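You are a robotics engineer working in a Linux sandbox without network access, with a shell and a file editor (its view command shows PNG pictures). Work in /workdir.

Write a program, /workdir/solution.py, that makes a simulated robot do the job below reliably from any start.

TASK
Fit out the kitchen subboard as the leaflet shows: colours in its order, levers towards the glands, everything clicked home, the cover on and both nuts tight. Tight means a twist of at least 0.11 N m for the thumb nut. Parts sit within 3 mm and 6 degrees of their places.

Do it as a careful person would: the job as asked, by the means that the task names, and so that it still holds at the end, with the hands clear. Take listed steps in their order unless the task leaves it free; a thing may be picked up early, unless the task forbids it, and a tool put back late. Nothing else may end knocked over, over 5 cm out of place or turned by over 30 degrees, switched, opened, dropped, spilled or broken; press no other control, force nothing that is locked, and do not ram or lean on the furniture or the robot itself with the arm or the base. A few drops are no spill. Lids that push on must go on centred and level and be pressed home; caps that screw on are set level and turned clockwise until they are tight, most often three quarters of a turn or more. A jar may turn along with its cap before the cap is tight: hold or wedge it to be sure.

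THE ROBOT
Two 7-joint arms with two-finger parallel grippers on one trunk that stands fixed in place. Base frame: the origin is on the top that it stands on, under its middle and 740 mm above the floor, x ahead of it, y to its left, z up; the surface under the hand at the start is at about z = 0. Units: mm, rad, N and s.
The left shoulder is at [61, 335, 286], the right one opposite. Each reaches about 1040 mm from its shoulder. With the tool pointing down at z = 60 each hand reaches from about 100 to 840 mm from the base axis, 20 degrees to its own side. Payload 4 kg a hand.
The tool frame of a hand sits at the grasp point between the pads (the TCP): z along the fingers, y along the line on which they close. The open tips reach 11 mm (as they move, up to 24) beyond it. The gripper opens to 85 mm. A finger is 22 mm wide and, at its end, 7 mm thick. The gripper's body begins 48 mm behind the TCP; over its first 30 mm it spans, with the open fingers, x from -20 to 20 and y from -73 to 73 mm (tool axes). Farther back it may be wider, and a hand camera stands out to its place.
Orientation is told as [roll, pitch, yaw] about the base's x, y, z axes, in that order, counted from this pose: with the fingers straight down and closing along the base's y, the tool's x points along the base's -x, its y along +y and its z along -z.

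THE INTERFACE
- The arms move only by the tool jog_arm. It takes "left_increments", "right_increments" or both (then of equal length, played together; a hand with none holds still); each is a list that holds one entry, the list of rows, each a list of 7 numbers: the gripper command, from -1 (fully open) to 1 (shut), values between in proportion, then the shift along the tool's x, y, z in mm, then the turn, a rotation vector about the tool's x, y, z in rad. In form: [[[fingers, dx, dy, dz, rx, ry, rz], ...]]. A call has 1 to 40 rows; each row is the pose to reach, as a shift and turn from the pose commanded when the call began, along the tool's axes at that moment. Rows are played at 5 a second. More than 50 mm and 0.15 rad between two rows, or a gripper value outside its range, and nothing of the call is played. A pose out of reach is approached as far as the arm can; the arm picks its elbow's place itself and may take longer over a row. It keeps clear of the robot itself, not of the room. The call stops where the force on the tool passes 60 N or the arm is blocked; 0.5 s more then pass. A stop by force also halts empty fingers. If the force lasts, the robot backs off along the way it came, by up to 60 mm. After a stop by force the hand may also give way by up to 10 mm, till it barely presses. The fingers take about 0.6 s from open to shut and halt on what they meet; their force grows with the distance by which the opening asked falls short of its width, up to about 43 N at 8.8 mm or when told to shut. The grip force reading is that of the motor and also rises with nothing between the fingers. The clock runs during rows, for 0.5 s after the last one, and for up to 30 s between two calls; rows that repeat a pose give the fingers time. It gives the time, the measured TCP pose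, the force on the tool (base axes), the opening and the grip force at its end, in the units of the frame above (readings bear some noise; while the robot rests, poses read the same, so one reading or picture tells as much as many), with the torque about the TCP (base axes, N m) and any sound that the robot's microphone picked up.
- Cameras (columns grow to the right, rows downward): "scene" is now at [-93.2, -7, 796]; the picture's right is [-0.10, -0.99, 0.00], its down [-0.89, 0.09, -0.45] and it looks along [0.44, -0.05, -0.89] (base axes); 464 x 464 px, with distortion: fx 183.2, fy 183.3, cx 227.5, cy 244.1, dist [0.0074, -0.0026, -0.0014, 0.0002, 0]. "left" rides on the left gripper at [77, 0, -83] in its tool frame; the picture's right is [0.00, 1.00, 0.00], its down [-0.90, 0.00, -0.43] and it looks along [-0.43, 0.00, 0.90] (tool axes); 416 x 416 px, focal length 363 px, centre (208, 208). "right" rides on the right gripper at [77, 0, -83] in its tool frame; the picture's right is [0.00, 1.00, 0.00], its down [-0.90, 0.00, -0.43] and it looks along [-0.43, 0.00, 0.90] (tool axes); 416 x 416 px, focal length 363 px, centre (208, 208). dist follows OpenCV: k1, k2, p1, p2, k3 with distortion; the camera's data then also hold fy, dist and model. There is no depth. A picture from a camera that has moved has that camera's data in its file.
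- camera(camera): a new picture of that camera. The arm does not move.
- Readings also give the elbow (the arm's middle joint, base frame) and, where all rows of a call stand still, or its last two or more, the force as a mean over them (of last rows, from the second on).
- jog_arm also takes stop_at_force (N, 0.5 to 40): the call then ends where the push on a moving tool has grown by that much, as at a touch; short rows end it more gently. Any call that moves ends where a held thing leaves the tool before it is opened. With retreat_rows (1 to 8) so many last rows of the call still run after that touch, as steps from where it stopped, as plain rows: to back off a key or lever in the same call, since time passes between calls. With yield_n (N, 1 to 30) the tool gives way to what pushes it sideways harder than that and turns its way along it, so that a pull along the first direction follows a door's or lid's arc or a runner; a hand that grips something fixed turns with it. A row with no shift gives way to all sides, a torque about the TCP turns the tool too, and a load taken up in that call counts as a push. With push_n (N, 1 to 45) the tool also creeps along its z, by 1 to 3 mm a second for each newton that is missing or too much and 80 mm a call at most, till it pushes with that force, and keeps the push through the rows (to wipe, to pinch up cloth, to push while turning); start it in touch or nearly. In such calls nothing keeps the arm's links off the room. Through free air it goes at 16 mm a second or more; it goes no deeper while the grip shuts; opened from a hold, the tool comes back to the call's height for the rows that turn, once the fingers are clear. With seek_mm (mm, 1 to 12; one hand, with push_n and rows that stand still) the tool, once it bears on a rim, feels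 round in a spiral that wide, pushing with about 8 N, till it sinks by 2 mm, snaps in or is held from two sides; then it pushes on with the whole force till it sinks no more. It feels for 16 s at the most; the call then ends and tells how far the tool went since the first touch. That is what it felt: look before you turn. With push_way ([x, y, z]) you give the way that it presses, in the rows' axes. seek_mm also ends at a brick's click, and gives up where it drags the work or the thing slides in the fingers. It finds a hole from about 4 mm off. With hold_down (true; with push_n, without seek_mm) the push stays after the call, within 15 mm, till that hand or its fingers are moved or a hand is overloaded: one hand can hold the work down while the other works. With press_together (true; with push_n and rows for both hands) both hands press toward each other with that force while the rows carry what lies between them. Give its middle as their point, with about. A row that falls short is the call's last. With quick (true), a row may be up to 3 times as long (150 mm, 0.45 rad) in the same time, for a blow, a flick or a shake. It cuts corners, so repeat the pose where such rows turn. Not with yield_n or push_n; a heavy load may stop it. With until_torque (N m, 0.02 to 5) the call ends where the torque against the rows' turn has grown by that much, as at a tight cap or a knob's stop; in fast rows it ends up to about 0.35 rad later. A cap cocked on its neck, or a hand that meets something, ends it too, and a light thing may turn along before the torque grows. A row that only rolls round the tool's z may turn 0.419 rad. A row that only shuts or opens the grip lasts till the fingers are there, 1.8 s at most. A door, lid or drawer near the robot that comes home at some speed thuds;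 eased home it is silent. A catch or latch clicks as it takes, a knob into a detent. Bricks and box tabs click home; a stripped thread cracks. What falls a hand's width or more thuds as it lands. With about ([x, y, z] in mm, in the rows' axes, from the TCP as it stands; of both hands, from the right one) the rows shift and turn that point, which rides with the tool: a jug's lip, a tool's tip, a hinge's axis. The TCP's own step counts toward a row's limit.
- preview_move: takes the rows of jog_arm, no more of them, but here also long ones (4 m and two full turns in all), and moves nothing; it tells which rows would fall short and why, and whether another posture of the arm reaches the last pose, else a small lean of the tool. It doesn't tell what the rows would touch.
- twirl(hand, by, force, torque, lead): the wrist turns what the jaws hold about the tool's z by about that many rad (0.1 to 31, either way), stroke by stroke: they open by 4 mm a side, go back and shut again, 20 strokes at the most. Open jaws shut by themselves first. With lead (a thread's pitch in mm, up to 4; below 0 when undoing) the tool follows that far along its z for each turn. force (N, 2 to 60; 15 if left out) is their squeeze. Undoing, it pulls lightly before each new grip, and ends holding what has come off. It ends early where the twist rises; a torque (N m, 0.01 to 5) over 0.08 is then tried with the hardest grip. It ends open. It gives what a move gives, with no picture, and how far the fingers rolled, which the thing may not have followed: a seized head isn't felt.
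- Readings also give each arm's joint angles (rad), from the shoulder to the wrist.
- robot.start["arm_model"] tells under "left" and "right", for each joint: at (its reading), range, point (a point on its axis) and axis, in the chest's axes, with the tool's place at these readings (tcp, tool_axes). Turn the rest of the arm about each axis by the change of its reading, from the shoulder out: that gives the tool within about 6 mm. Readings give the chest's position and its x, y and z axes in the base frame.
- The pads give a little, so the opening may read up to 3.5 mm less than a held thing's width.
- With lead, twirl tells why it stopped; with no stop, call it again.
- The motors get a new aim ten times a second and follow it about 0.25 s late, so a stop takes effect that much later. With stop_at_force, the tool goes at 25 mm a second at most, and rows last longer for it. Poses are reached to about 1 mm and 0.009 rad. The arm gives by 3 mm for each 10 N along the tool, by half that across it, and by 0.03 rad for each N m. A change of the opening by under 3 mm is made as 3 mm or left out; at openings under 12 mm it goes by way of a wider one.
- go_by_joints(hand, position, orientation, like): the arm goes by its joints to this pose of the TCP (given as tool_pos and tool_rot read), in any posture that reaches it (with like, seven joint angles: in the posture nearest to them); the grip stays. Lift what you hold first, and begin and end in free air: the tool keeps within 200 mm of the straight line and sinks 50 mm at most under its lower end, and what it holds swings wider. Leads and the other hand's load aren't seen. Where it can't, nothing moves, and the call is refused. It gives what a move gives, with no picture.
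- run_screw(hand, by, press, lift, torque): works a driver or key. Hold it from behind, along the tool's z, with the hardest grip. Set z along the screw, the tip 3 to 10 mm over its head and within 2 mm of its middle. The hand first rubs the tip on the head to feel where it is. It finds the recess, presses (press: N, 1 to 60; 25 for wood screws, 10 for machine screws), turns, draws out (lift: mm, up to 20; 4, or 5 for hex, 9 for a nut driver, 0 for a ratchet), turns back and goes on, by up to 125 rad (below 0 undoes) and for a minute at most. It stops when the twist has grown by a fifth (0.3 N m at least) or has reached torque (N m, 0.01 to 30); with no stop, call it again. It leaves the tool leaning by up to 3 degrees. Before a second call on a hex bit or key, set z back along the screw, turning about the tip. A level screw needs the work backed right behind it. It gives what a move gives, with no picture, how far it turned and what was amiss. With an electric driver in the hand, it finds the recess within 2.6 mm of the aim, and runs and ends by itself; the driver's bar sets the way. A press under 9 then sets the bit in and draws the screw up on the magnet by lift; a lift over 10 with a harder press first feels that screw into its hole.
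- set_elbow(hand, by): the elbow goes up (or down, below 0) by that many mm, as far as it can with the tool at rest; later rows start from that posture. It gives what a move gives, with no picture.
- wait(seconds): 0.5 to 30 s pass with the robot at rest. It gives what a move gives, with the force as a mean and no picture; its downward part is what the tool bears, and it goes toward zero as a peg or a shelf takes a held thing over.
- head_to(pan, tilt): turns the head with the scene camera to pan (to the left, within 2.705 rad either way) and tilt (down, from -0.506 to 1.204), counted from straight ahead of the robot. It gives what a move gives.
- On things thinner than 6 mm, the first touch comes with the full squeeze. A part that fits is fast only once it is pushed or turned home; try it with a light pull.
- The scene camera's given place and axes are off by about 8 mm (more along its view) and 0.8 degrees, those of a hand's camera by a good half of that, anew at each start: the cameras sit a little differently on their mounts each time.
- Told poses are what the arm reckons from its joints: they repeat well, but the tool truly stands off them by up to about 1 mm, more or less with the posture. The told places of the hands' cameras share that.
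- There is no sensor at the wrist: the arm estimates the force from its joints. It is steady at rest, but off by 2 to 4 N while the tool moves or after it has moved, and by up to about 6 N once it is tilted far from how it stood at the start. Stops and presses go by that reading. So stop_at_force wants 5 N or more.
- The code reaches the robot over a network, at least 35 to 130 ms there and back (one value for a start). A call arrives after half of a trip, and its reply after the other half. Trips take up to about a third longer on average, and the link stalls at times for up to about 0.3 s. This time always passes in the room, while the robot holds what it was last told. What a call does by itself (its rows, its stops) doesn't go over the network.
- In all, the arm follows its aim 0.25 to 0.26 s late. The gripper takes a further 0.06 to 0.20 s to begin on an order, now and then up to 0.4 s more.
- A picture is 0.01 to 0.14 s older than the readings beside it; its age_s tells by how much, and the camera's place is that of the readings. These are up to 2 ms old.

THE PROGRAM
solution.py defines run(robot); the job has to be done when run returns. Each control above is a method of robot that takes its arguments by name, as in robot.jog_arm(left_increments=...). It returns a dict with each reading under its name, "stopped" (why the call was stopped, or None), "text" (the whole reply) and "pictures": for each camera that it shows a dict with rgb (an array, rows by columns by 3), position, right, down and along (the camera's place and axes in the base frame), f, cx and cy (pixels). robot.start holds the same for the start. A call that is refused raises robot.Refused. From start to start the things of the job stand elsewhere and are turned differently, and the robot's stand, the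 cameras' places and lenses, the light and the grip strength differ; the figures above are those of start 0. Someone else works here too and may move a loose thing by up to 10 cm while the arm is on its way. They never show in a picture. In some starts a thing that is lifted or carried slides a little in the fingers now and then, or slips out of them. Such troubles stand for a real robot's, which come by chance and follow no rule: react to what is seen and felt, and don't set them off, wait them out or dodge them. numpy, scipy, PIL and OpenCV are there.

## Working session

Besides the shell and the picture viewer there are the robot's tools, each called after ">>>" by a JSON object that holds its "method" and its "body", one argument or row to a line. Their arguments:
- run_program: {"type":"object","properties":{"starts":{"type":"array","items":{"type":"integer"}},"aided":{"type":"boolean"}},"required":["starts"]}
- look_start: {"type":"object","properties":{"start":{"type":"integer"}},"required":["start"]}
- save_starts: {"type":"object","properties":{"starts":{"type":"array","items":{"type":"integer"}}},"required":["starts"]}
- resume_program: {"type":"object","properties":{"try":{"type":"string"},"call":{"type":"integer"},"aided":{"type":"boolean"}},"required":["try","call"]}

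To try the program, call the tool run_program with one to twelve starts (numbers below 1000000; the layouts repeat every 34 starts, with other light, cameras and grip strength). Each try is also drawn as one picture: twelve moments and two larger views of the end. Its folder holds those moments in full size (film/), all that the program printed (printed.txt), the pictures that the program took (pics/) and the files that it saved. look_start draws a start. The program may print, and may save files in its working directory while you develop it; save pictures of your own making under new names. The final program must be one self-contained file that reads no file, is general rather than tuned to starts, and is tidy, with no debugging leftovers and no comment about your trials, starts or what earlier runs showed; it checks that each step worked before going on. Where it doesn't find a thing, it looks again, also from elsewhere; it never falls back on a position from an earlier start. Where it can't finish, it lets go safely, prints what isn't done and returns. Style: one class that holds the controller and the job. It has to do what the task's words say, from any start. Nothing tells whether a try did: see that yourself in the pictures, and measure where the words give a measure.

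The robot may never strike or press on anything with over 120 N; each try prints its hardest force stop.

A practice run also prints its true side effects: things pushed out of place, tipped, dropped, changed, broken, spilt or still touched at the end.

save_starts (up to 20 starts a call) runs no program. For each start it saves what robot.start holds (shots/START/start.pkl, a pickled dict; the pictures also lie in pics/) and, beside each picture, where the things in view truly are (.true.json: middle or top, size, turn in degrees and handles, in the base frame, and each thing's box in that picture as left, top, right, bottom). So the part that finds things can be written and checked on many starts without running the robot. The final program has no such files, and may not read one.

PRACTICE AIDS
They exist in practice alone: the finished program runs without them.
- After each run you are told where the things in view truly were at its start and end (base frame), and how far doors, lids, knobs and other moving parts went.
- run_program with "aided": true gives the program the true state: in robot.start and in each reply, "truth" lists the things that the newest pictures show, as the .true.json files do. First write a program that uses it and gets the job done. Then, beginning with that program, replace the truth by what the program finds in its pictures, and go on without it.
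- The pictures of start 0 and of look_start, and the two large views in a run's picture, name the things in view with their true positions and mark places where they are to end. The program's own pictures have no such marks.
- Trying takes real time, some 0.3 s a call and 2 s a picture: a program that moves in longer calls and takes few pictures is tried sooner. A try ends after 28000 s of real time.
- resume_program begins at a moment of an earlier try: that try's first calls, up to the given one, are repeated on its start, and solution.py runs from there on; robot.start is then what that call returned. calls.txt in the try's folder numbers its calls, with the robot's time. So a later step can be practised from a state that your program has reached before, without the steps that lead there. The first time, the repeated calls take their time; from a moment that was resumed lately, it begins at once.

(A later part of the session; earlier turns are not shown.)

```bash
cd /workdir; for s in 36 41 46 51; do echo == $s; awk '/^FLIPPED/{on=1} /^FLIP failed/{print} on' runs/025_start$s/log.txt | grep "FLIP\|PICK\|TROUBLE\|FOUND\|READY\|truth-est" | awk '/truth-est/{if (!t++) printf "   => %s", substr($0,index($0,"tilt")); next} {t=0; printf "\n%s", $0}' | sed -e 's/\.0\b//g' -e 's/, /,/g' -e 's/-0\([],]\)/0\1/g' -e 's/ cost [0-9]* open [0-9.]*//' -e 's/\(\[[-0-9]*\)\.[0-9]/\1/g' -e 's/\(,[-0-9]*\)\.[0-9],/\1,/g' -e 's/ yaw-\?[0-9]*//g' -e 's/thumb //g' | cut -c1-260 | head -34; done
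```

```text
== 36

FLIP failed no flip
FLIP failed no flip
FLIP failed no flip
FLIP failed the nut couldn't be taken as planned
FLIP failed no flip
FLIPPED 119
FOUND 42 views ['gland@[464,160,5.5] up[0,1,0] s0.63','gland@[431,-221,10] up[0,0,1] s0.65','nut@[187,-22,8] up[0,0,1] s0.62','gland@[180,-231,9.9] up[0,0,1] s0.74','gland@[587,239,5.6] up[0,1,0] s0.67','nut@[588,322,12.9] up[1,0,0] s0.48'] missing []
 PICK left gland@[180,-231,9.9] up[0,0,1] s0.74 w11 tilt 0>0 SEAT   => tilt 0 est 0
 PICK left gland@[431,-221,10] up[0,0,1] s0.65 w11 tilt 0>0 SEAT   => tilt 0 est 0.3
 PICK right gland@[587,239,5.6] up[0,1,0] s0.67 w28 tilt 53>38 to [466,0,2]   => tilt 90 est 89.9
 PICK left gland@[465,-0,10] up[0,0,1] s1.00 w11 tilt 0>0 SEAT
TROUBLE the gland wasn't where it had been
FOUND 1 views ['gland@[466,-3,10] up[0,0,1] s0.62','gland@[416,25,10] up[0,0,1] s0.33'] missing []
 PICK left gland@[466,-3,10] up[0,0,1] s0.62 w11 tilt 0>0 SEAT   => tilt 0 est 0.1
 PICK left gland@[465,159,5.5] up[0,1,0] s0.63 w20 tilt 0>0 to [476,-120,8]   => tilt 90 est 89.9
 PICK left gland@[465,-120,5.5] up[0,1,0] s1.00 w28 tilt 45>45 to [466,160,2]   => tilt 90 est 90
 PICK left gland@[465,159,10] up[0,0,1] s1.00 w11 tilt 0>0 SEAT
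TROUBLE the gland wasn't where it had been
 PICK left gland@[465,159,10] up[0,0,-1] s1.00 w28 tilt 45>45 to [466,-350,8]   => tilt 180 est 0.1
 PICK right gland@[465,-360,5.5] up[0,1,0] s1.00 w28 tilt 45>45 to [506,320,2]   => tilt 90 est 90
 PICK left gland@[505,319,10] up[0,0,1] s1.00 w11 tilt 0>0 SEAT   => tilt 0 est 0
 PICK left nut@[187,-21,8] up[0,0,1] s0.62 w25 tilt 3>3 SEAT
NUT READY
 PICK right nut@[588,322,12.9] up[1,0,0] s0.48 w25 tilt 60>30 to [466,-120,2]
 PICK right nut@[465,-120,8] up[0,0,1] s1.00 w25 tilt 3>3 SEAT
NUT READY
== 41

FLIP failed no flip
FLIP failed no flip
FLIP failed no flip
FLIP failed no flip
FLIP failed no flip
FLIPPED 92
FOUND 25 views ['gland@[447,-26,9.9] up[0,0,1] s0.62','gland@[122,134,9.9] up[0,0,-1] s0.50','gland@[178,183,9.8] up[0,0,1] s0.57','gland@[455,136,9.6] up[0,0,1] s0.61','nut@[330,227,23.1] up[1,0,0] s0.13 STRAY','nut@[330,227,23.1] up[1,0,0] s0.13 STRAY'] miss
TROUBLE no way to take hold of the nut was found
FOUND 13 views ['nut@[508,-279,12.9] up[1,0,0] s0.43','nut@[427,-162,12.9] up[1,0,0] s0.36'] missing []
TROUBLE no way to take hold of the nut was found
FOUND 2 views [] missing []
 PICK right gland@[454,135,9.6] up[0,0,1] s0.63 w11 tilt 0>0 SEAT   => tilt 0 est 0.1
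 PICK right gland@[178,183,9.5] up[0,0,1] s0.66 w11 tilt 0>0 SEAT   => tilt 0 est 0.2
 PICK right gland@[123,135,9.9] up[0,0,1] s0.57 w11 tilt 0>0 SEAT   => tilt 0 est 0.3
 PICK right gland@[448,-26,9.9] up[0,0,1] s0.65 w11 tilt 8>7 SEAT   => tilt 0 est 0.1
 PICK right nut@[508,-279,12.9] up[1,0,0] s0.43 w25 tilt 45>45 to [347,-120,2]
 PICK right nut@[347,-119,8] up[0,0,1] s1.00 w25 tilt 3>3 SEAT
NUT READY
 PICK left nut@[427,-161,12.8] up[1,0,0] s0.43 w25 tilt 45>45 to [267,-120,2]
 PICK left nut@[267,-119,8] up[0,0,1] s1.00 w25 tilt 0>0 SEAT
NUT READY
== 46

FLIP failed no flip
FLIPPED 209
FOUND 14 views ['gland@[507,1,5.6] up[0,1,0] s0.59','gland@[507,-197,5.5] up[0,1,0] s0.60','nut@[587,1,8] up[0,0,1] s0.51','nut@[547,39,8] up[0,0,1] s0.46','gland@[586,-79,10] up[0,0,1] s0.51','gland@[428,317,10] up[0,0,1] s0.50'] missing []
 PICK right gland@[586,-79,10] up[0,0,1] s0.51 w11 tilt 8>7 SEAT
TROUBLE the gland wasn't where it had been
 PICK left gland@[506,-0,5.6] up[0,1,0] s0.66 w28 tilt 37>52 to [507,-120,2]
 PICK right gland@[506,-120,10] up[0,0,1] s1.00 w11 tilt 8>7 SEAT
 PICK right gland@[586,-80,10] up[0,0,-1] s0.61 w28 tilt 45>45 to [437,-200,8]   => tilt 180 est 0.1
 PICK left gland@[426,-200,5.5] up[0,1,0] s1.00 w28 tilt 45>45 to [507,-80,2]   => tilt 90 est 90
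 PICK right gland@[506,-80,10] up[0,0,1] s1.00 w11 tilt 3>3 SEAT   => tilt 0 est 0.1
 PICK right gland@[507,-197,5.5] up[0,1,0] s0.70 w28 tilt 45>45 to [507,-40,2]   => tilt 90 est 89.7
 PICK right gland@[506,-40,10] up[0,0,1] s1.00 w11 tilt 0>0 SEAT   => tilt 0 est 0.1
 PICK left gland@[428,317,10] up[0,0,1] s0.50 w30 tilt 0>0 ROUGH
FOUND 1 views ['gland@[506,-38,10] up[0,0,1] s0.61'] missing []
 PICK right gland@[506,-38,10] up[0,0,1] s0.61 w11 tilt 0>0 SEAT   => tilt 0 est 0.4
 PICK left nut@[547,39,8] up[0,0,1] s0.54 w25 tilt 3>3 SEAT   => tilt 180 est 0.3
NUT READY   => tilt 180 est 0.3
 PICK left nut@[587,2,8] up[0,0,-1] s0.54 w25 tilt 0>0 to [427,-200,18]   => tilt 180 est 0.2
 PICK left nut@[426,-200,8] up[0,0,-1] s1.00 w25 tilt 0>0 to [467,40,18]   => tilt 180 est 0.1
 PICK left nut@[466,39,8] up[0,0,-1] s1.00 w25 tilt 3>3 to [587,-120,18]   => tilt 180 est 0.1
 PICK left nut@[586,-120,8] up[0,0,-1] s1.00 w25 tilt 3>3 to [307,-200,18]   => tilt 180 est 0
 PICK left nut@[306,-200,8] up[0,0,-1] s1.00 w25 tilt 8>8 to [227,80,18]   => tilt 180 est 0.1
 PICK left nut@[226,80,8] up[0,0,-1] s1.00 w25 tilt 8>8 to [587,40,18]   => tilt 180 est 0.1
 PICK left nut@[586,39,8] up[0,0,-1] s1.00 w25 tilt 3>3 to [507,-200,18]   => tilt 180 est 0
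 PICK left nut@[506,-200,8] up[0,0,-1] s1.00 w25 tilt 3>3 to [467,280,18]   => tilt 180 est 0.4
 PICK left nut@[466,279,8] up[0,0,-1] s1.00 w25 tilt 0>0 to [347,120,18]   => tilt 180 est 0.1
 PICK left nut@[346,119,8] up[0,0,-1] s1.00 w25 tilt 3>3 to [267,-200,18]   => tilt 180 est 0.4
 PICK left nut@[266,-200,8] up[0,0,-1] s1.00 w25 tilt 0>0 to [467,440,18]   => tilt 180 est 0.3
 PICK left nut@[467,439,8] up[0,0,-1] s1.00 w25 tilt 0>0 to [587,-40,18]   => tilt 180 est 0.2
 PICK right nut@[586,-40,8] up[0,0,-1] s1.00 w25 tilt 0>0 to [187,240,18]   => tilt 180 est 0
 PICK right nut@[186,240,8] up[0,0,-1] s1.00 w25 tilt 0>0 to [587,-200,18]   => tilt 180 est 0.1
 PICK right nut@[586,-200,8] up[0,0,-1] s1.00 w25 tilt 0>0 to [467,40,18]   => tilt 180 est 0.3
 PICK right nut@[466,39,8] up[0,0,-1] s1.00 w25 tilt 0>0 to [227,80,18]   => tilt 180 est 0.1
== 51

FLIP failed no flip
FLIP failed the gland slipped out
FLIP failed no flip
FLIP failed no flip
FLIPPED 143
FOUND 26 views ['gland@[325,226,9] up[0,1,0] s0.49 STRAY','gland@[426,-118,5.5] up[0,1,0] s0.47','gland@[401,-30,5.5] up[0,1,0] s0.54','nut@[401,56,7.9] up[0,0,1] s0.47','gland@[273,322,9.8] up[0,0,1] s0.58','nut@[463,282,13.9] up[1,0,0] s0.18 STRAY'] missing 
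 PICK right gland@[325,226,9] up[0,1,0] s0.49 w20 tilt 1>0 to [239,19,8]
FOUND 1 views ['gland@[230,22,5.5] up[0,1,0] s0.64','nut@[370,-58,12.9] up[1,0,0] s0.37'] missing []
TROUBLE no way to take hold of the nut was found
FOUND 2 views [] missing []
 PICK right gland@[273,322,9.8] up[0,0,1] s0.58 w11 tilt 3>3 SEAT   => tilt 0 est 0.1
 PICK right gland@[230,22,5.5] up[0,1,0] s0.64 w28 tilt 45>45 to [260,335,2]   => tilt 90 est 90
 PICK right gland@[260,334,10] up[0,0,1] s1.00 w11 tilt 3>3 SEAT   => tilt 0 est 0
 PICK left gland@[401,-34,9.9] up[0,0,-1] s0.58 w28 tilt 45>45 to [255,400,8]   => tilt 180 est 0.3
 PICK right gland@[260,391,5.5] up[0,1,0] s1.00 w28 tilt 52>38 to [231,24,2]   => tilt 90 est 90
 PICK right gland@[230,23,10] up[0,0,1] s1.00 w11 tilt 0>0 SEAT   => tilt 0 est 0.4
 PICK right gland@[426,-118,5.4] up[0,1,0] s0.47 w20 tilt 3>3 to [239,19,8]   => tilt 90 est 89.9
 PICK right gland@[230,23,5.5] up[0,1,0] s1.00 w28 tilt 45>45 to [260,335,2]   => tilt 90 est 90
 PICK right gland@[260,334,10] up[0,0,1] s1.00 w11 tilt 3>3 SEAT
TROUBLE the gland wasn't where it had been
 PICK right gland@[260,335,10] up[0,0,-1] s1.00 w11 tilt 0>0 to [428,-118,22]   => tilt 180 est 0.1
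 PICK left gland@[428,-118,10] up[0,0,-1] s1.00 w28 tilt 30>60 to [398,654,8]   => tilt 180 est 0.1
 PICK left gland@[402,645,5.5] up[0,1,0] s1.00 w28 tilt 45>45 to [232,250,2]   => tilt 90 est 90
 PICK right gland@[231,250,10] up[0,0,1] s1.00 w11 tilt 0>0 SEAT   => tilt 0 est 0.2
 PICK left nut@[401,57,7.9] up[0,0,1] s0.51 w25 tilt 3>3 SEAT
NUT READY
 PICK left nut@[370,-59,12.8] up[1,0,0] s0.39 w25 tilt 38>52 to [232,307,2]
 PICK right nut@[231,306,8] up[0,0,1] s1.00 w25 tilt 0>0 SEAT
NUT READY
```

```bash
cd /workdir; ls; wc -l dev/src/*.py; cat build.sh
```

```text
build.sh
dev
pics
runs
shots
solution.py
start0
   207 dev/src/00_head.py
   129 dev/src/10_shapes.py
   104 dev/src/20_robot.py
   107 dev/src/30_vision.py
   235 dev/src/35_edges.py
   295 dev/src/40_parts.py
   124 dev/src/42_strays.py
   147 dev/src/45_grasps.py
   964 dev/src/50_job.py
  2312 total
#!/bin/bash
# usage: build.sh [until_step] [resume_state] [patch]
cd /workdir; cat dev/src/*.py dev/tail.py > solution.py
printf 'UNTIL = %s\nRESUME = "%s"\nPATCH = """%s"""\n' "${1:-0}" "${2:+/workdir/$2}" "$3" >> solution.py
python3 -c "import ast;ast.parse(open('/workdir/solution.py').read())"
```

```bash
cd /workdir; cat dev/src/00_head.py dev/src/10_shapes.py dev/src/40_parts.py
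```

```text
"""Fits out the kitchen subboard: bars, glands, rail modules, end bracket, cover and nuts.

The head camera finds the enclosure and the leaflet. Each hand camera is calibrated on the
enclosure and then finds the parts by matching their shapes. Every part is looked at closely,
stood up or moved to an open spot if need be, measured in the fingers, fitted by touch and checked.

Lengths are in mm and poses are 4 x 4 matrices, in the base frame unless said otherwise. The
enclosure's own frame has x along the rail, y from the glands to the bar holders, and z up.
"""
import itertools
import math
from contextlib import suppress
from functools import lru_cache
from types import SimpleNamespace as Record

import cv2
import numpy as np
from scipy.ndimage import maximum_filter1d
from scipy.sparse.csgraph import dijkstra
from scipy.spatial.distance import cdist
from scipy.spatial.transform import Rotation

# ------------------------------------------------------------------------------------- geometry

X, Y, Z = np.eye(3)
TOOL_DOWN = np.diag([-1.0, 1.0, -1.0, 1.0])
MOST_PLANES = 14


def pose(position=(0, 0, 0), turn=(0, 0, 0)):
    """A pose from a position and a rotation vector."""
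    result = np.eye(4)
    result[:3, :3] = cv2.Rodrigues(np.asarray(turn, float))[0]
    result[:3, 3] = position
    return result


def turned(axis, angle):
    return pose(turn=axis * angle)


def inverse(frame):
    result = np.eye(4)
    result[:3, :3] = frame[:3, :3].T
    result[:3, 3] = -frame[:3, 3] @ frame[:3, :3]
    return result


def moved(frame, points):
    return np.asarray(points) @ frame[:3, :3].T + frame[:3, 3]


def turn_of(frame):
    return Rotation.from_matrix(frame[:3, :3]).as_rotvec()


def apart(first, second):
    """The distance and the angle between two poses."""
    cosine = (np.sum(first[:3, :3] * second[:3, :3]) - 1) / 2
    return math.dist(first[:3, 3], second[:3, 3]), math.acos(min(1.0, max(-1.0, cosine)))


def wrapped(angle):
    return (angle + math.pi) % math.tau - math.pi


def between(start, end, step, angle_step=0.14):
    """Poses on the straight way from one pose to another, without the first."""
    distance, angle = apart(start, end)
    count = max(1, math.ceil(max(distance / step, angle / angle_step)))
    shift, turn = (end - start)[:3, 3], turn_of(inverse(start) @ end)
    return [pose(share * shift) @ start @ pose(turn=share * turn) for share in np.arange(1, count + 1) / count]


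def grid(*axes):
    return np.stack(np.meshgrid(*axes, indexing="ij"), -1).reshape(-1, len(axes))


def prism(outline, span, paint, axis=2):
    """A solid: the convex hull of an outline, drawn out along an axis."""
    ring = cv2.convexHull(np.float32(outline))[:, 0].astype(float)
    order = ([2, 0, 1], [0, 2, 1], [0, 1, 2])[axis]
    low, high = (np.c_[ring, np.full(len(ring), end)][:, order] for end in sorted(span))
    middle, along = (low + high).mean(0) / 2, np.eye(3)[axis]
    normals = np.vstack([-along, along, np.cross(np.roll(low, -1, 0) - low, along)])
    anchors = np.vstack([low[0], high[0], low])
    normals *= np.sign(((anchors - middle) * normals).sum(1))[:, None]
    normals /= np.linalg.norm(normals, axis=1)[:, None]
    bevels = np.delete(np.vstack([np.eye(3), -np.eye(3)]), (axis, axis + 3), 0)
    planes = np.vstack([np.c_[normals, (normals * anchors).sum(1)], np.c_[bevels, (low @ bevels.T).max(0)]])
    edges = np.stack([np.vstack([low, high, low]),
                      np.vstack([np.roll(low, -1, 0), np.roll(high, -1, 0), high])], 1)
    return Record(planes=planes, corners=np.vstack([low, high]), edges=edges, paint=paint)


def block(x, y, z, paint):
    """A solid box. Each side is a pair of limits, or a number for a span around zero."""
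    x, y, z = (side if isinstance(side, tuple) else (-side, side) for side in (x, y, z))
    return prism(list(itertools.product(x, y)), z, paint)


def chamfered(solid, insets):
    """A box that tapers from its underside down to z = 0, by some insets in x and y."""
    ring = solid.corners[:4]
    foot = (ring - np.sign(ring - ring.mean(0)) * (*insets, 0)) * (1, 1, 0)
    normals = np.cross(np.roll(foot, -1, 0) - foot, ring - foot)
    normals *= -np.sign(normals[:, 2:]) / np.linalg.norm(normals, axis=1)[:, None]
    edges = np.stack([np.vstack([foot, foot]), np.vstack([np.roll(foot, -1, 0), ring])], 1)
    return Record(planes=np.vstack([(0, 0, -1, 0), solid.planes[1:], np.c_[normals, (normals * foot).sum(1)]]),
                  corners=np.vstack([foot, solid.corners]), edges=np.vstack([edges, solid.edges]), paint=solid.paint)


def column(x, y, radius, z, paint):
    angles = np.arange(12) * math.tau / 12
    return prism(np.c_[x + radius * np.cos(angles), y + radius * np.sin(angles)], z, paint)


def body_of(solids):
    """Solids stacked into arrays for casting rays."""
    centres = np.array([solid.corners.mean(0) for solid in solids])
    return Record(
        planes=np.array([np.resize(solid.planes, (MOST_PLANES, 4)) for solid in solids]),
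        paints=np.array([solid.paint for solid in solids]), centres=centres,
        radii=np.array([np.linalg.norm(solid.corners - centre, axis=1).max()
                        for solid, centre in zip(solids, centres)]))


def placed(frame, body):
    normals = body.planes[..., :3] @ frame[:3, :3].T
    planes = np.dstack([normals, body.planes[..., 3] + normals @ frame[:3, 3]])
    return Record(planes=planes, paints=body.paints, centres=moved(frame, body.centres),
                  radii=body.radii)


def grown(body, margin):
    return Record(planes=body.planes + (0, 0, 0, margin), paints=body.paints, centres=body.centres,
                  radii=body.radii + 2 * margin)


def joined(bodies):
    return Record(**{name: np.concatenate([getattr(body, name) for body in bodies])
                     for name in ("planes", "paints", "centres", "radii")})


def beam(start, end, radius):
    """A round bar between two points, as a body."""
    way = np.subtract(end, start)
    length = np.linalg.norm(way)
    axis = np.cross(Z, way) + 1e-9 * X
    frame = pose(start, axis / np.linalg.norm(axis) * math.acos(way[2] / length))
    return placed(frame, body_of([column(0, 0, radius, (0, length), OTHER)]))


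def cast(body, origins, rays, margin=0.0):
    """Where unit rays first meet a body grown by a margin: distance, paint and face normal."""
    origins, rays = np.broadcast_arrays(origins, rays)
    ahead = rays @ body.centres.T - (rays * origins).sum(1)[:, None]
    squared = (body.centres ** 2).sum(1) - 2 * origins @ body.centres.T
    squared += (origins ** 2).sum(1)[:, None] - ahead ** 2
    ray, solid = np.nonzero(squared < (body.radii + 2 * margin + 0.1) ** 2)
    planes = body.planes[solid]
    slope = np.einsum("nkj,nj->nk", planes[..., :3], rays[ray])
    slope[abs(slope) < 1e-9] = 1e-9
    steps = (planes[..., 3] + margin - np.einsum("nkj,nj->nk", planes[..., :3], origins[ray])) / slope
    entries = np.where(slope < 0, steps, -np.inf)
    entry, leave = entries.max(1), np.where(slope > 0, steps, np.inf).min(1)
    hits = np.nonzero((entry < leave) & (leave > 0))[0]
    hits = hits[np.argsort(-entry[hits])]
    distance, paint = np.full(len(rays), 1e6), np.full(len(rays), TABLE)
    normal = np.zeros((len(rays), 3))
    distance[ray[hits]] = np.maximum(entry[hits], 0)
    paint[ray[hits]] = body.paints[solid[hits]]
    normal[ray[hits]] = planes[hits, entries[hits].argmax(1), :3]
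    return distance, paint, normal


def gaps(body, points, reach=30.0):
    """How far each point is from a body, up to reach; below zero inside it."""
    squared = (points ** 2).sum(1)[:, None] - 2 * points @ body.centres.T + (body.centres ** 2).sum(1)
    point, solid = np.nonzero(squared < (body.radii + reach) ** 2)
    planes = body.planes[solid]
    beyond = np.einsum("nkj,nj->nk", planes[..., :3], points[point]) - planes[..., 3]
    result = np.full(len(points), float(reach))
    np.minimum.at(result, point, beyond.max(1))
    return result


def heights(body, points, margin):
    """How high a body grown by a margin reaches over or under each point; 0 on the bare table."""
    return np.maximum(2000 - cast(body, points * (1, 1, 0) + 2000 * Z, -Z, margin)[0], 0)


def along_edges(solids, spacing):
    """Points spread along the edges of solids, and the edges' directions there."""
    edges = np.vstack([solid.edges for solid in solids])
    ways = edges[:, 1] - edges[:, 0]
    lengths = np.linalg.norm(ways, axis=1)
    counts = np.round(lengths / spacing + 0.25).astype(int)
    index = np.repeat(np.arange(len(edges)), counts)
    shares = np.concatenate([(np.arange(count) + 0.5) / max(count, 1) for count in counts])
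    return edges[index, 0] + ways[index] * shares[:, None], ways[index] / lengths[index, None]


def outline_points(solids, spacing):
    return np.vstack([along_edges(solids, spacing)[0]] + [solid.corners for solid in solids])


# ---------------------------------------------------------------------------------------- shapes

TABLE, WHITE, GREY, DARK, BRASS, RED, GREEN, BLUE, YELLOW, ORANGE, TINT, OTHER, STEEL = range(13)
COLOUR_NAMES = {None: "", DARK: "black ", RED: "red ", GREEN: "green ", BLUE: "blue ",
                YELLOW: "yellow ", ORANGE: "orange "}
SIDES = (-1, 1)
TABLE_X, TABLE_Y = (-700, 700), (-400, 480)
NOTCHES, HOLDERS, STUDS = (-63, -21, 21, 63), {BLUE: -42, GREEN: 42}, ((-116, -64), (116, 64))
CLICK_FORCE = 45


def shape(name, solids, spacing, grips=(), ups=(Z,), tints=(None,), folds=1):
    """A thing's model, with its origin under its middle.

    grips: the face pairs that may be pinched, as (axis, limits in x, y and z).
    ups: its axes that may point up when it lies on the table.
    tints: the colours that its TINT solids come in. folds: its symmetry about z.
    """
    corners = np.vstack([solid.corners for solid in solids])
    low, high = corners.min(0), corners.max(0)
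    return Record(name=name, body=body_of(solids), edges=along_edges(solids, spacing),
                  outline=outline_points(solids, 3 * spacing), low=low, high=high,
                  middle=(low + high) / 2, radius=np.linalg.norm(high - low) / 2, tints=tints,
                  grips=[(axis, np.array(limits, float)) for axis, *limits in grips], folds=folds,
                  ups=ups, spacing=spacing, photographed=False,
                  symmetries=[turned(Z, math.tau * k / folds) for k in range(folds)])


def rail_feet(half, outer, paint):
    outline = ((17.8, 5), (17.8, 1.5), (19.3, 0), (outer - 1.5, 0), (outer, 1.5), (outer, 5))
    return [prism([(side * y, z) for y, z in outline], (-half, half), paint, 0) for side in SIDES]


def module_shape(name, half, lever, label, tints):
    width = (-half, half)
    solids = [block(half, 42.5, (5, 49), WHITE), block(half, 22.3, (48, 68), WHITE),
              block(lever, (-17, -7.5), (68, 76), TINT), block(half - 1.2, label, (67, 68.1), TINT),
              block(half - 1.2, (-18, 1), (67, 68.1), DARK)] + rail_feet(half, 42.5, WHITE)
    grips = [(1, width, (-22.3, 22.3), (49, 68)), (0, width, (-22.3, 22.3), (20, 68)),
             (0, width, (-42.5, 42.5), (5, 49))]
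    grips += [(2, width, ends, (0, 49)) for ends in ((-42.5, -23), (23, 42.5))]
    return shape(name, solids, 2, grips, (Z, X, -X, Y, -Y), tints)


def enclosure_shape():
    solids = [block(140, 90, (0, 4), GREY), block(140, (87, 90), (0, 30), GREY),
              block(140, (-90, -87), (0, 10), GREY), block(131.5, 12.5, (0, 5), OTHER),
              block((-118, -108.5), 22, (8.5, 40), GREY), block(108, (-57, -45), (0, 4.2), WHITE)]
    cuts = [-140] + [x + side * 11.3 for x in NOTCHES for side in SIDES] + [140]
    solids += [block(span, (-90, -87), (0, 30), GREY) for span in zip(cuts[::2], cuts[1::2])]
    for side in SIDES:
        solids += [block((side * 137, side * 140), 90, (0, 30), GREY),
                   block(131.5, (side * 12.5, side * 17.5), (10.5, 11.5), OTHER)]
        solids += [block((side * 140, side * 157), (y - 12, y + 12), (0, 4), GREY) for y in (-60, 60)]
    for colour, x in HOLDERS.items():
        solids += [block((x - 31.6, x + 31.6), (51.4, 72.6), (0, 18), GREY),
                   block((x - 20, x + 20), (58, 66), (17, 18.1), colour)]
        for side in SIDES:
            solids.append(block((x + side * 28.5, x + side * 31.6), (51.4, 72.6), (0, 22), GREY))
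            solids += [block((x + side * 12, x + side * 31.6), y, (0, 22), GREY)
                       for y in ((51.4, 54.5), (69.5, 72.6))]
    for x, y in STUDS:
        solids += [column(x, y, 8.1, (0, 57), GREY), column(x, y, 2.8, (57, 71.5), OTHER)]
    return shape("enclosure", solids, 4)


def cover_shape():
    solids = []
    for side in SIDES:
        solids += [block(140, (side * 23.3, side * 90), (29.5, 32.5), WHITE),
                   block((side * 109, side * 140), 90, (29.5, 32.5), WHITE),
                   block(140, (side * 87, side * 90), (0, 32.5), WHITE),
                   block((side * 137, side * 140), 90, (0, 32.5), WHITE),
                   block(29, (side * 47.2, side * 57.2), (32.5, 46), WHITE),
                   column(side * 116, side * 64, 3.9, (31, 32.6), OTHER)]
    ribs = [(1, (-29, 29), ends, (32.5, 46)) for ends in ((-57.2, -47.2), (47.2, 57.2))]
    return shape("cover", solids, 5, ribs, folds=2)


def gland_shape():
    solids = [chamfered(block(10.7, 2.9, (2.5, 20), DARK), (1.9, 0.9))]
    solids += [chamfered(block(14, (side * 1.85, side * 5.5), (2.5, 20), DARK), (0.5, 0.9)) for side in SIDES]
    grips = [(axis, (-14, 14), (-5.5, 5.5), (0, 20)) for axis in (1, 0, 2)]
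    return shape("gland", solids, 1.5, grips, (Z, Y, X, -Z), folds=2)


ENCLOSURE, COVER, GLAND = enclosure_shape(), cover_shape(), gland_shape()
BREAKER = module_shape("breaker", 8.75, 5.8, (10.5, 21), (GREEN, BLUE, ORANGE, YELLOW))
MODULE = module_shape("module", 17.75, 15, (13.8, 20.8), (RED, DARK))
BAR = shape("bar", [chamfered(block(28, 7, (1.5, 13), TINT), (0.9, 0.8)), block(26, 4, (13, 21), BRASS)]
            + [column(x, 0, 3.9, (20, 21.1), STEEL) for x in range(-20, 21, 10)], 2,
            [(axis, (-28, 28), (-7, 7), (0, 13)) for axis in (1, 0)]
            + [(2, (-26, 26), (-4, 4), (0, 21))], (Z, Y, -Z), (BLUE, GREEN), folds=2)
BRACKET = shape("end bracket",
                [block(5, 26, (5, 34), GREY), column(0, 0, 3.7, (33, 34.1), STEEL)] + rail_feet(5, 26, GREY), 2,
                [(axis, (-5, 5), (-26, 26), (0, 34)) for axis in (1, 0)] + [(2, (-5, 5), (-17.8, 17.8), (5, 34))]
                + [(2, (-5, 5), ends, (0, 34)) for ends in ((-26, -17.8), (17.8, 26))], (Z, X, Y, -Z), folds=2)
NUT = shape("thumb nut", [column(0, 0, 12.9, (5, 16), DARK), column(0, 0, 7, (0, 5), DARK),
                          column(0, 0, 3.2, (15, 16.1), OTHER)], 1.5,
            [(1, (-6, 6), (-12.5, 12.5), (5, 16)), (2, (-7, 7), (-7, 7), (0, 16))], (Z, -Z, X), folds=12)
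LEAFLET = shape("leaflet", [prism([(0, 0), (4, 0), (153, 263), (149, 265)], (-210, 210), WHITE, 0),
                            block(210, (0, 193), (0, 3), WHITE)]
< truncated lines 310-363 >
...losure)
    reference = np.float32([*view.lens.table_tone[:2], np.median(image[..., 2]) - 0.2])
    for reach in (0.15, 0.1, 0.06):
        near = np.linalg.norm(samples[:, :2] - reference[:2], axis=1) < reach
        if near.sum() > 60:
            reference = np.median(samples[near], 0)
    return image - reference - np.float32(GREY_FROM_TABLE)


def paint_chances(tones):
    """For each paint, how well each pixel agrees with it."""
    red, blue, light = np.moveaxis(tones, 2, 0)
    odds = {}
    for paint, (hue, saturation, lightness, *spreads) in PALETTE.items():
        cosine, sine = math.cos(math.radians(hue)), math.sin(math.radians(hue))
        offsets = (cosine * red + sine * blue - saturation, cosine * blue - sine * red, light - lightness)
        squared = sum((offset / spread) ** 2 for offset, spread in zip(offsets, spreads))
        odds[paint] = (4 if paint == TABLE else 1) / math.prod(spreads) / (1 + squared / 6) ** 5
    total = sum(odds.values())
    return {paint: sum(share * odds[other] for other, share in ALIKE.get(paint, {paint: 1}).items()) / total
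            for paint in (*odds, STEEL)}


def prepare(view, enclosure):
    """Adds the maps that matching needs to a view; what it doesn't show counts as undecided."""
    hidden = view.robot < view.camera[2, 3] - 80
    hidden[[0, -1]] = hidden[:, [0, -1]] = True
    view.tones = tones_of(view, enclosure)
    view.chances = {paint: np.where(hidden, 0.5, chance) for paint, chance in paint_chances(view.tones).items()}
    view.hidden = hidden


def resting(model, up):
    """The pose of a model that lies on the table, over the origin, with one of its axes up."""
    axis = np.cross(up, Z) + 1e-9 * Y
    frame = turned(axis / np.linalg.norm(axis), math.acos(up[2])) @ pose(-model.middle)
    return pose(-moved(frame, model.outline)[:, 2].min() * Z) @ frame


def template_of(model, up):
    """What shows of a resting model from above, set out round a key spot of one paint."""
    frame, step = resting(model, up), model.spacing / 2
    steps = np.arange(-model.radius - 2, model.radius + 2, step)
    above = grid(steps, steps, [200])
    distance, paints, _ = cast(placed(frame, model.body), above, -Z)
    tops, paints = above - distance[:, None] * Z, paints.reshape(len(steps), -1)
    depth = sum(step * cv2.distanceTransform(np.uint8(paints == paint), cv2.DIST_L2, 5)
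                for paint in np.unique(paints) if paint not in (TABLE, OTHER)).ravel()
    paints = paints.ravel()
    tinted = depth * (paints == TINT)
    rim = 0 < tinted.max() < 2.4
    key = np.argmax(depth + (0 if rim else 2 * tinted))
    deep = (depth > 2.4) | rim & (tinted == tinted.max())
    patches = {paint: np.random.default_rng(0).permutation(tops[deep & (paints == paint)])[:40]
               for paint in np.unique(paints[deep])}
    sky = Record(camera=pose(3000 * Z) @ TOOL_DOWN, focal=np.full(2, 3000.0), centre=np.full(2, 500.0),
                 size=np.full(2, 1000), robot=NO_ROBOT)
    edges = shown_edges(sky, model, frame)
    some = slice(None, None, len(edges.points) // 70 + 1)
    shift = pose(tops[key] * (-1, -1, 0))
    half_turn = model.folds > 1 and abs(up[2]) == 1
    sides = model.high - model.low
    usual = up[2] == 1 or up[2] == 0 and abs(up) @ sides == min(sides)
    return Record(model=model, frame=shift @ frame, paint=paints[key], height=tops[key, 2], radius=depth[key], rim=rim,
                  patches={paint: moved(shift, points) for paint, points in patches.items()},
                  edges=moved(shift @ frame, edges.points[some]), edge_count=len(edges.points),
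                  usual=1.0 if usual else 0.95 if up[2] and TINT not in model.body.paints else 0.8,
                  ways=np.c_[edges.normals[some, ::-1], np.zeros(len(edges.normals[some]))],
                  yaws=np.arange(0, math.tau / (model.folds if half_turn else 1), min(0.2, 5 / model.radius)))


TEMPLATES = [template_of(model, up) for model in KINDS for up in model.ups]


def chances_of(view, template, paint):
    """How well each pixel agrees with a paint of a template. A narrow rim may look dark in the shade."""
    if paint != TINT:
        return view.chances[paint]
    return np.max([view.chances[tint] for tint in template.model.tints] + [0.7 * template.rim * view.chances[DARK]], 0)


def proposals(view, responses, template, allowed, world):
    """Scores and poses at which a template's paints and edges match a view.

    allowed tells which of some points may belong to the thing.
    """
    model = template.model
    scale = view.focal[0] / max(view.camera[2, 3] - template.height, 100)
    size, stride = max(2, round(template.radius * scale)), max(2, round(1.3 * model.spacing * scale))
    keyed = cv2.blur(chances_of(view, template, template.paint), (size, size))[::stride, ::stride] > 0.55
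    rays = rays_through(view, np.argwhere(keyed)[:, ::-1] * stride)
    rays = rays[rays[:, 2] < -0.6]
    seeds = view.camera[:3, 3] + rays * (template.height - view.camera[2, 3]) / rays[:, 2:]
    seeds = seeds[allowed(seeds)]
    seeds = seeds[in_sight(view, seeds, world) & (gaps(world, seeds, 3) > 2)]
    places = np.c_[np.repeat(seeds[:, :2], len(template.yaws), 0), np.tile(template.yaws, len(seeds))]
    scores = np.ones(len(places))
    for paint, points in template.patches.items():
        pixels = laid_out(view, points[:12], places)
        scores *= (0.1 + looked_up(chances_of(view, template, paint), pixels).mean(1)) ** (1 / len(template.patches))
    keep = np.argsort(-scores + 0.02 * np.sin(np.arange(len(scores))))[:4000]
    keep = keep[scores[keep] > 0.55]
    places, scores = places[keep], scores[keep]
    pixels = laid_out(view, template.edges, places)
    along = laid_out(view, template.edges + template.ways, places) - pixels
    shown = looked_up(responses, pixels, edge_bin(along[..., ::-1] * (-1, 1)))
    scores *= shown.mean(1)
    found = []
    while len(found) < 12 and scores.max(initial=0) > 0.5:
        best = scores.argmax()
        found.append((scores[best], on_table(places[best]) @ template.frame))
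        scores[np.linalg.norm(places[:, :2] - places[best, :2], axis=1) < 0.4 * model.radius] = 0
    return found


def tint_of(model, redness, blueness):
    """The one of a model's tints that comes nearest to a colour."""
    if DARK in model.tints:
        return RED if redness + 0.6 * blueness > 0.25 else DARK
    hue = math.atan2(blueness, redness)
    return min(model.tints, key=lambda tint: abs(wrapped(math.radians(PALETTE[tint][0]) - hue)))


def likeness(views, template, frame, world):
    """How well a pose agrees with the pictures, from 0 to 1, and the tint that they show.

    Its edges and paints count, that there is nothing unexplained just outside its outline, and
    that no picture shows the bare table in its place.
    """
    model, carried = template.model, frame @ inverse(template.frame)
    everything = joined([placed(frame, model.body), world])
    total, weights, missing, tones = 0.0, 0.0, 0.0, []
    for view in views:
        tops = {paint: moved(carried, points) for paint, points in template.patches.items()}
        tops = {paint: projected(view, points[in_sight(view, points, everything)]) for paint, points in tops.items()}
        tops = {paint: pixels for paint, pixels in tops.items() if len(pixels) > len(template.patches[paint]) / 4}
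        if not tops:
            continue
        edges = matched_edges(view, model, frame, 2, world)
        weight = len(edges.points) / template.edge_count * 300 / math.dist(view.camera[:3, 3], frame[:3, 3])
        agreement = 1.0
        for paint, pixels in tops.items():
            behind = cast(world, view.camera[:3, 3], rays_through(view, pixels))[1]
            anyway = (behind == paint) | (behind == WHITE) & (paint == GREY)
            chances = looked_up(chances_of(view, template, paint), pixels) * np.where(anyway, 0.4, 1)
            agreement *= (0.1 + 0.9 * chances.mean()) ** (1 / len(tops))
        ring = (edges.pixels + 3 * edges.outward[:, None] * edges.normals)[edges.outward != 0]
        ring = ring[cast(everything, view.camera[:3, 3], rays_through(view, ring), 1.0)[0] > 1e5]
        bare = (looked_up(view.chances[TABLE], ring).sum() + 2) / (len(ring) + 2.5)
        total += weight * support(edges) * agreement * (0.3 + 0.7 * bare)
        weights += weight
        missing = max(missing, looked_up(view.chances[TABLE], np.vstack(list(tops.values()))).mean())
        if TINT in tops:
            clear = np.max([looked_up(view.chances[tint], tops[TINT]) for tint in model.tints], 0) > 0.4
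            tones.extend(looked_up(view.tones, tops[TINT][clear]))
    tint = tint_of(model, *np.median(tones, 0)[:2]) if len(tones) > 2 else None
    return total / (weights + 0.15) * min(1, 1.15 - missing), tint


def sighting(views, template, frame, world):
    """A thing fitted to the views that show it best."""
    marks = moved(frame @ inverse(template.frame), np.vstack([points[:8] for points in template.patches.values()]))
    rays = [view.camera[:3, 3] - marks.mean(0) for view in views]
    merits = [in_sight(view, marks, world).mean() * ray[2] / (ray @ ray) for view, ray in zip(views, rays)]
    views = [views[k] for k in np.argsort(merits)[::-1][:5] if merits[k] > 0.25 * max(merits)]
    score, tint = 0.0, None
    if views:
        frame = fitted(views[:3], template.model, frame, world=world)
        surface, core = (gaps(world, moved(frame, points), 1).min()
                         for points in (template.model.outline, template.model.body.centres))
        if surface > -1.5 and core > -0.5:
            score, tint = likeness(views, template, frame, world)
    return Record(shape=template.model, template=template, pose=frame, tint=tint,
                  score=score * template.usual, fresh=True, inspected=False, stray=False)


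def as_lying(part, frame):
    """A part that was set down in a resting pose, as a thing on the map."""
    ways = [(frame @ turn, template) for turn in part.shape.symmetries for template in TEMPLATES
            if template.model is part.shape]
    frame, template = max(ways, key=lambda way: way[0][2, :3] @ way[1].frame[2, :3])
    return Record(shape=part.shape, tint=part.tint, pose=frame, template=template, score=1.0, inspected=True,
                  stray=False)


def right_way_up(views, thing, world):
    """A thing as it was sighted; a standing gland upside down if the faint grooves of its underside show."""
    if thing.shape is not GLAND or abs(thing.pose[2, 2]) < 0.9:
        return thing
    twin = as_lying(thing, thing.pose @ pose(2 * GLAND.middle, math.pi * X))
    twin = sighting(views, twin.template, twin.pose, world)
    inverted, upright = (twin, thing) if thing.pose[2, 2] > 0 else (thing, twin)
    return inverted if 1.35 * inverted.score > upright.score else upright


def sits_right(views, part, world):
    """Whether pictures show a part in its pose, the right way round and in its colour."""
    model, template, scores = part.shape, template_of(part.shape, Z), []
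    for turn in (0, math.pi):
        start = part.pose @ turned(Z, turn)
        frame = fitted(views, model, start, (2.5, 1.5, 1, 0.6), SEATED, world)
        (score, tint), (distance, angle) = likeness(views, template, frame, world), apart(frame, start)
        scores.append(score * (distance < 3.5 and angle < 0.1 and tint in (None, part.tint)))
    return scores[0] > 0.25 and (model.folds > 1 or scores[0] > scores[1])


def middle_of(thing):
    return moved(thing.pose, thing.shape.middle)


def overlap(first, second):
    """Whether one of two things on the table would lie in, on or under the other."""
    if math.dist(middle_of(first), middle_of(second)) > first.shape.radius + second.shape.radius:
        return False
    return any(heights(placed(one.pose, one.shape.body),
                       moved(two.pose, np.vstack([two.shape.outline, two.shape.body.centres])), -1.0).any()
               for one, two in ((first, second), (second, first)))


def is_gone(view, thing, world):
    """Whether a view shows the bare table where a thing should be."""
    tops = moved(thing.pose @ inverse(thing.template.frame), np.vstack(list(thing.template.patches.values())))
    shown = tops[in_sight(view, tops, world)]
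    return len(shown) > len(tops) / 2 and looked_up(view.chances[TABLE], projected(view, shown)).mean() > 0.65


def alike(first, second, distance):
    """Whether two guesses are much the same."""
    return (first.template is second.template and math.dist(first.pose[:3, 3], second.pose[:3, 3]) < distance
            and min(apart(first.pose @ turn, second.pose)[1] for turn in first.shape.symmetries) < 0.2)


def sightings(views, world, allowed, expected, least=0.33):
    """The things that the last of some views shows besides a known body.

    Of two that would overlap, an expected one and a larger one have the better claim.
    """
    view = views[-1]
    responses = edge_responses(view, round(max(2, 2 * view.focal[0] / view.camera[2, 3])))
    responses[view.hidden] = 0.5
    guesses = [Record(shape=thing.shape, template=thing.template, pose=thing.pose, promise=0.9, trust=1.2)
               for thing in expected]
    guesses += [Record(shape=template.model, template=template, pose=frame, promise=score * template.usual, trust=1.0)
                for template in TEMPLATES for score, frame in proposals(view, responses, template, allowed, world)]
    tried, candidates = [], []
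    for guess in sorted(guesses, key=lambda item: -item.promise - 9 * item.trust):
        sure = [item for item in candidates if item.score > 0.4]
        if len(tried) < 150 and not any(alike(guess, other, 4) for other in tried) and (guess.trust > 1 or not any(
                alike(guess, item, 4) or item.promise > guess.promise + 0.2 and overlap(item, guess) for item in sure)):
            tried.append(guess)
            candidates.append(Record(**vars(guess) | vars(sighting(views, guess.template, guess.pose, world))))
    accepted = []
    while candidates := [item for item in candidates if item.score > least / 2]:
        candidates.sort(key=lambda item: (item.score * item.trust > least,
                                          item.score * item.trust * item.shape.radius ** 0.15))
        best, stale = candidates[-1], [item for item in candidates if not item.fresh]
        if not best.fresh or best.score * best.trust <= least and stale:
            vars(stale[-1]).update(vars(sighting(views, stale[-1].template, stale[-1].pose, world)))
        elif best.score * best.trust <= least:
            break
        else:
            accepted.append(right_way_up(views, best, world))
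            world = joined([world, placed(best.pose, best.shape.body)])
            candidates = [item for item in candidates[:-1] if not overlap(item, best)]
            for item in candidates:
                item.fresh &= math.dist(item.pose[:3, 3], best.pose[:3, 3]) > best.shape.radius + 110
    return accepted
```

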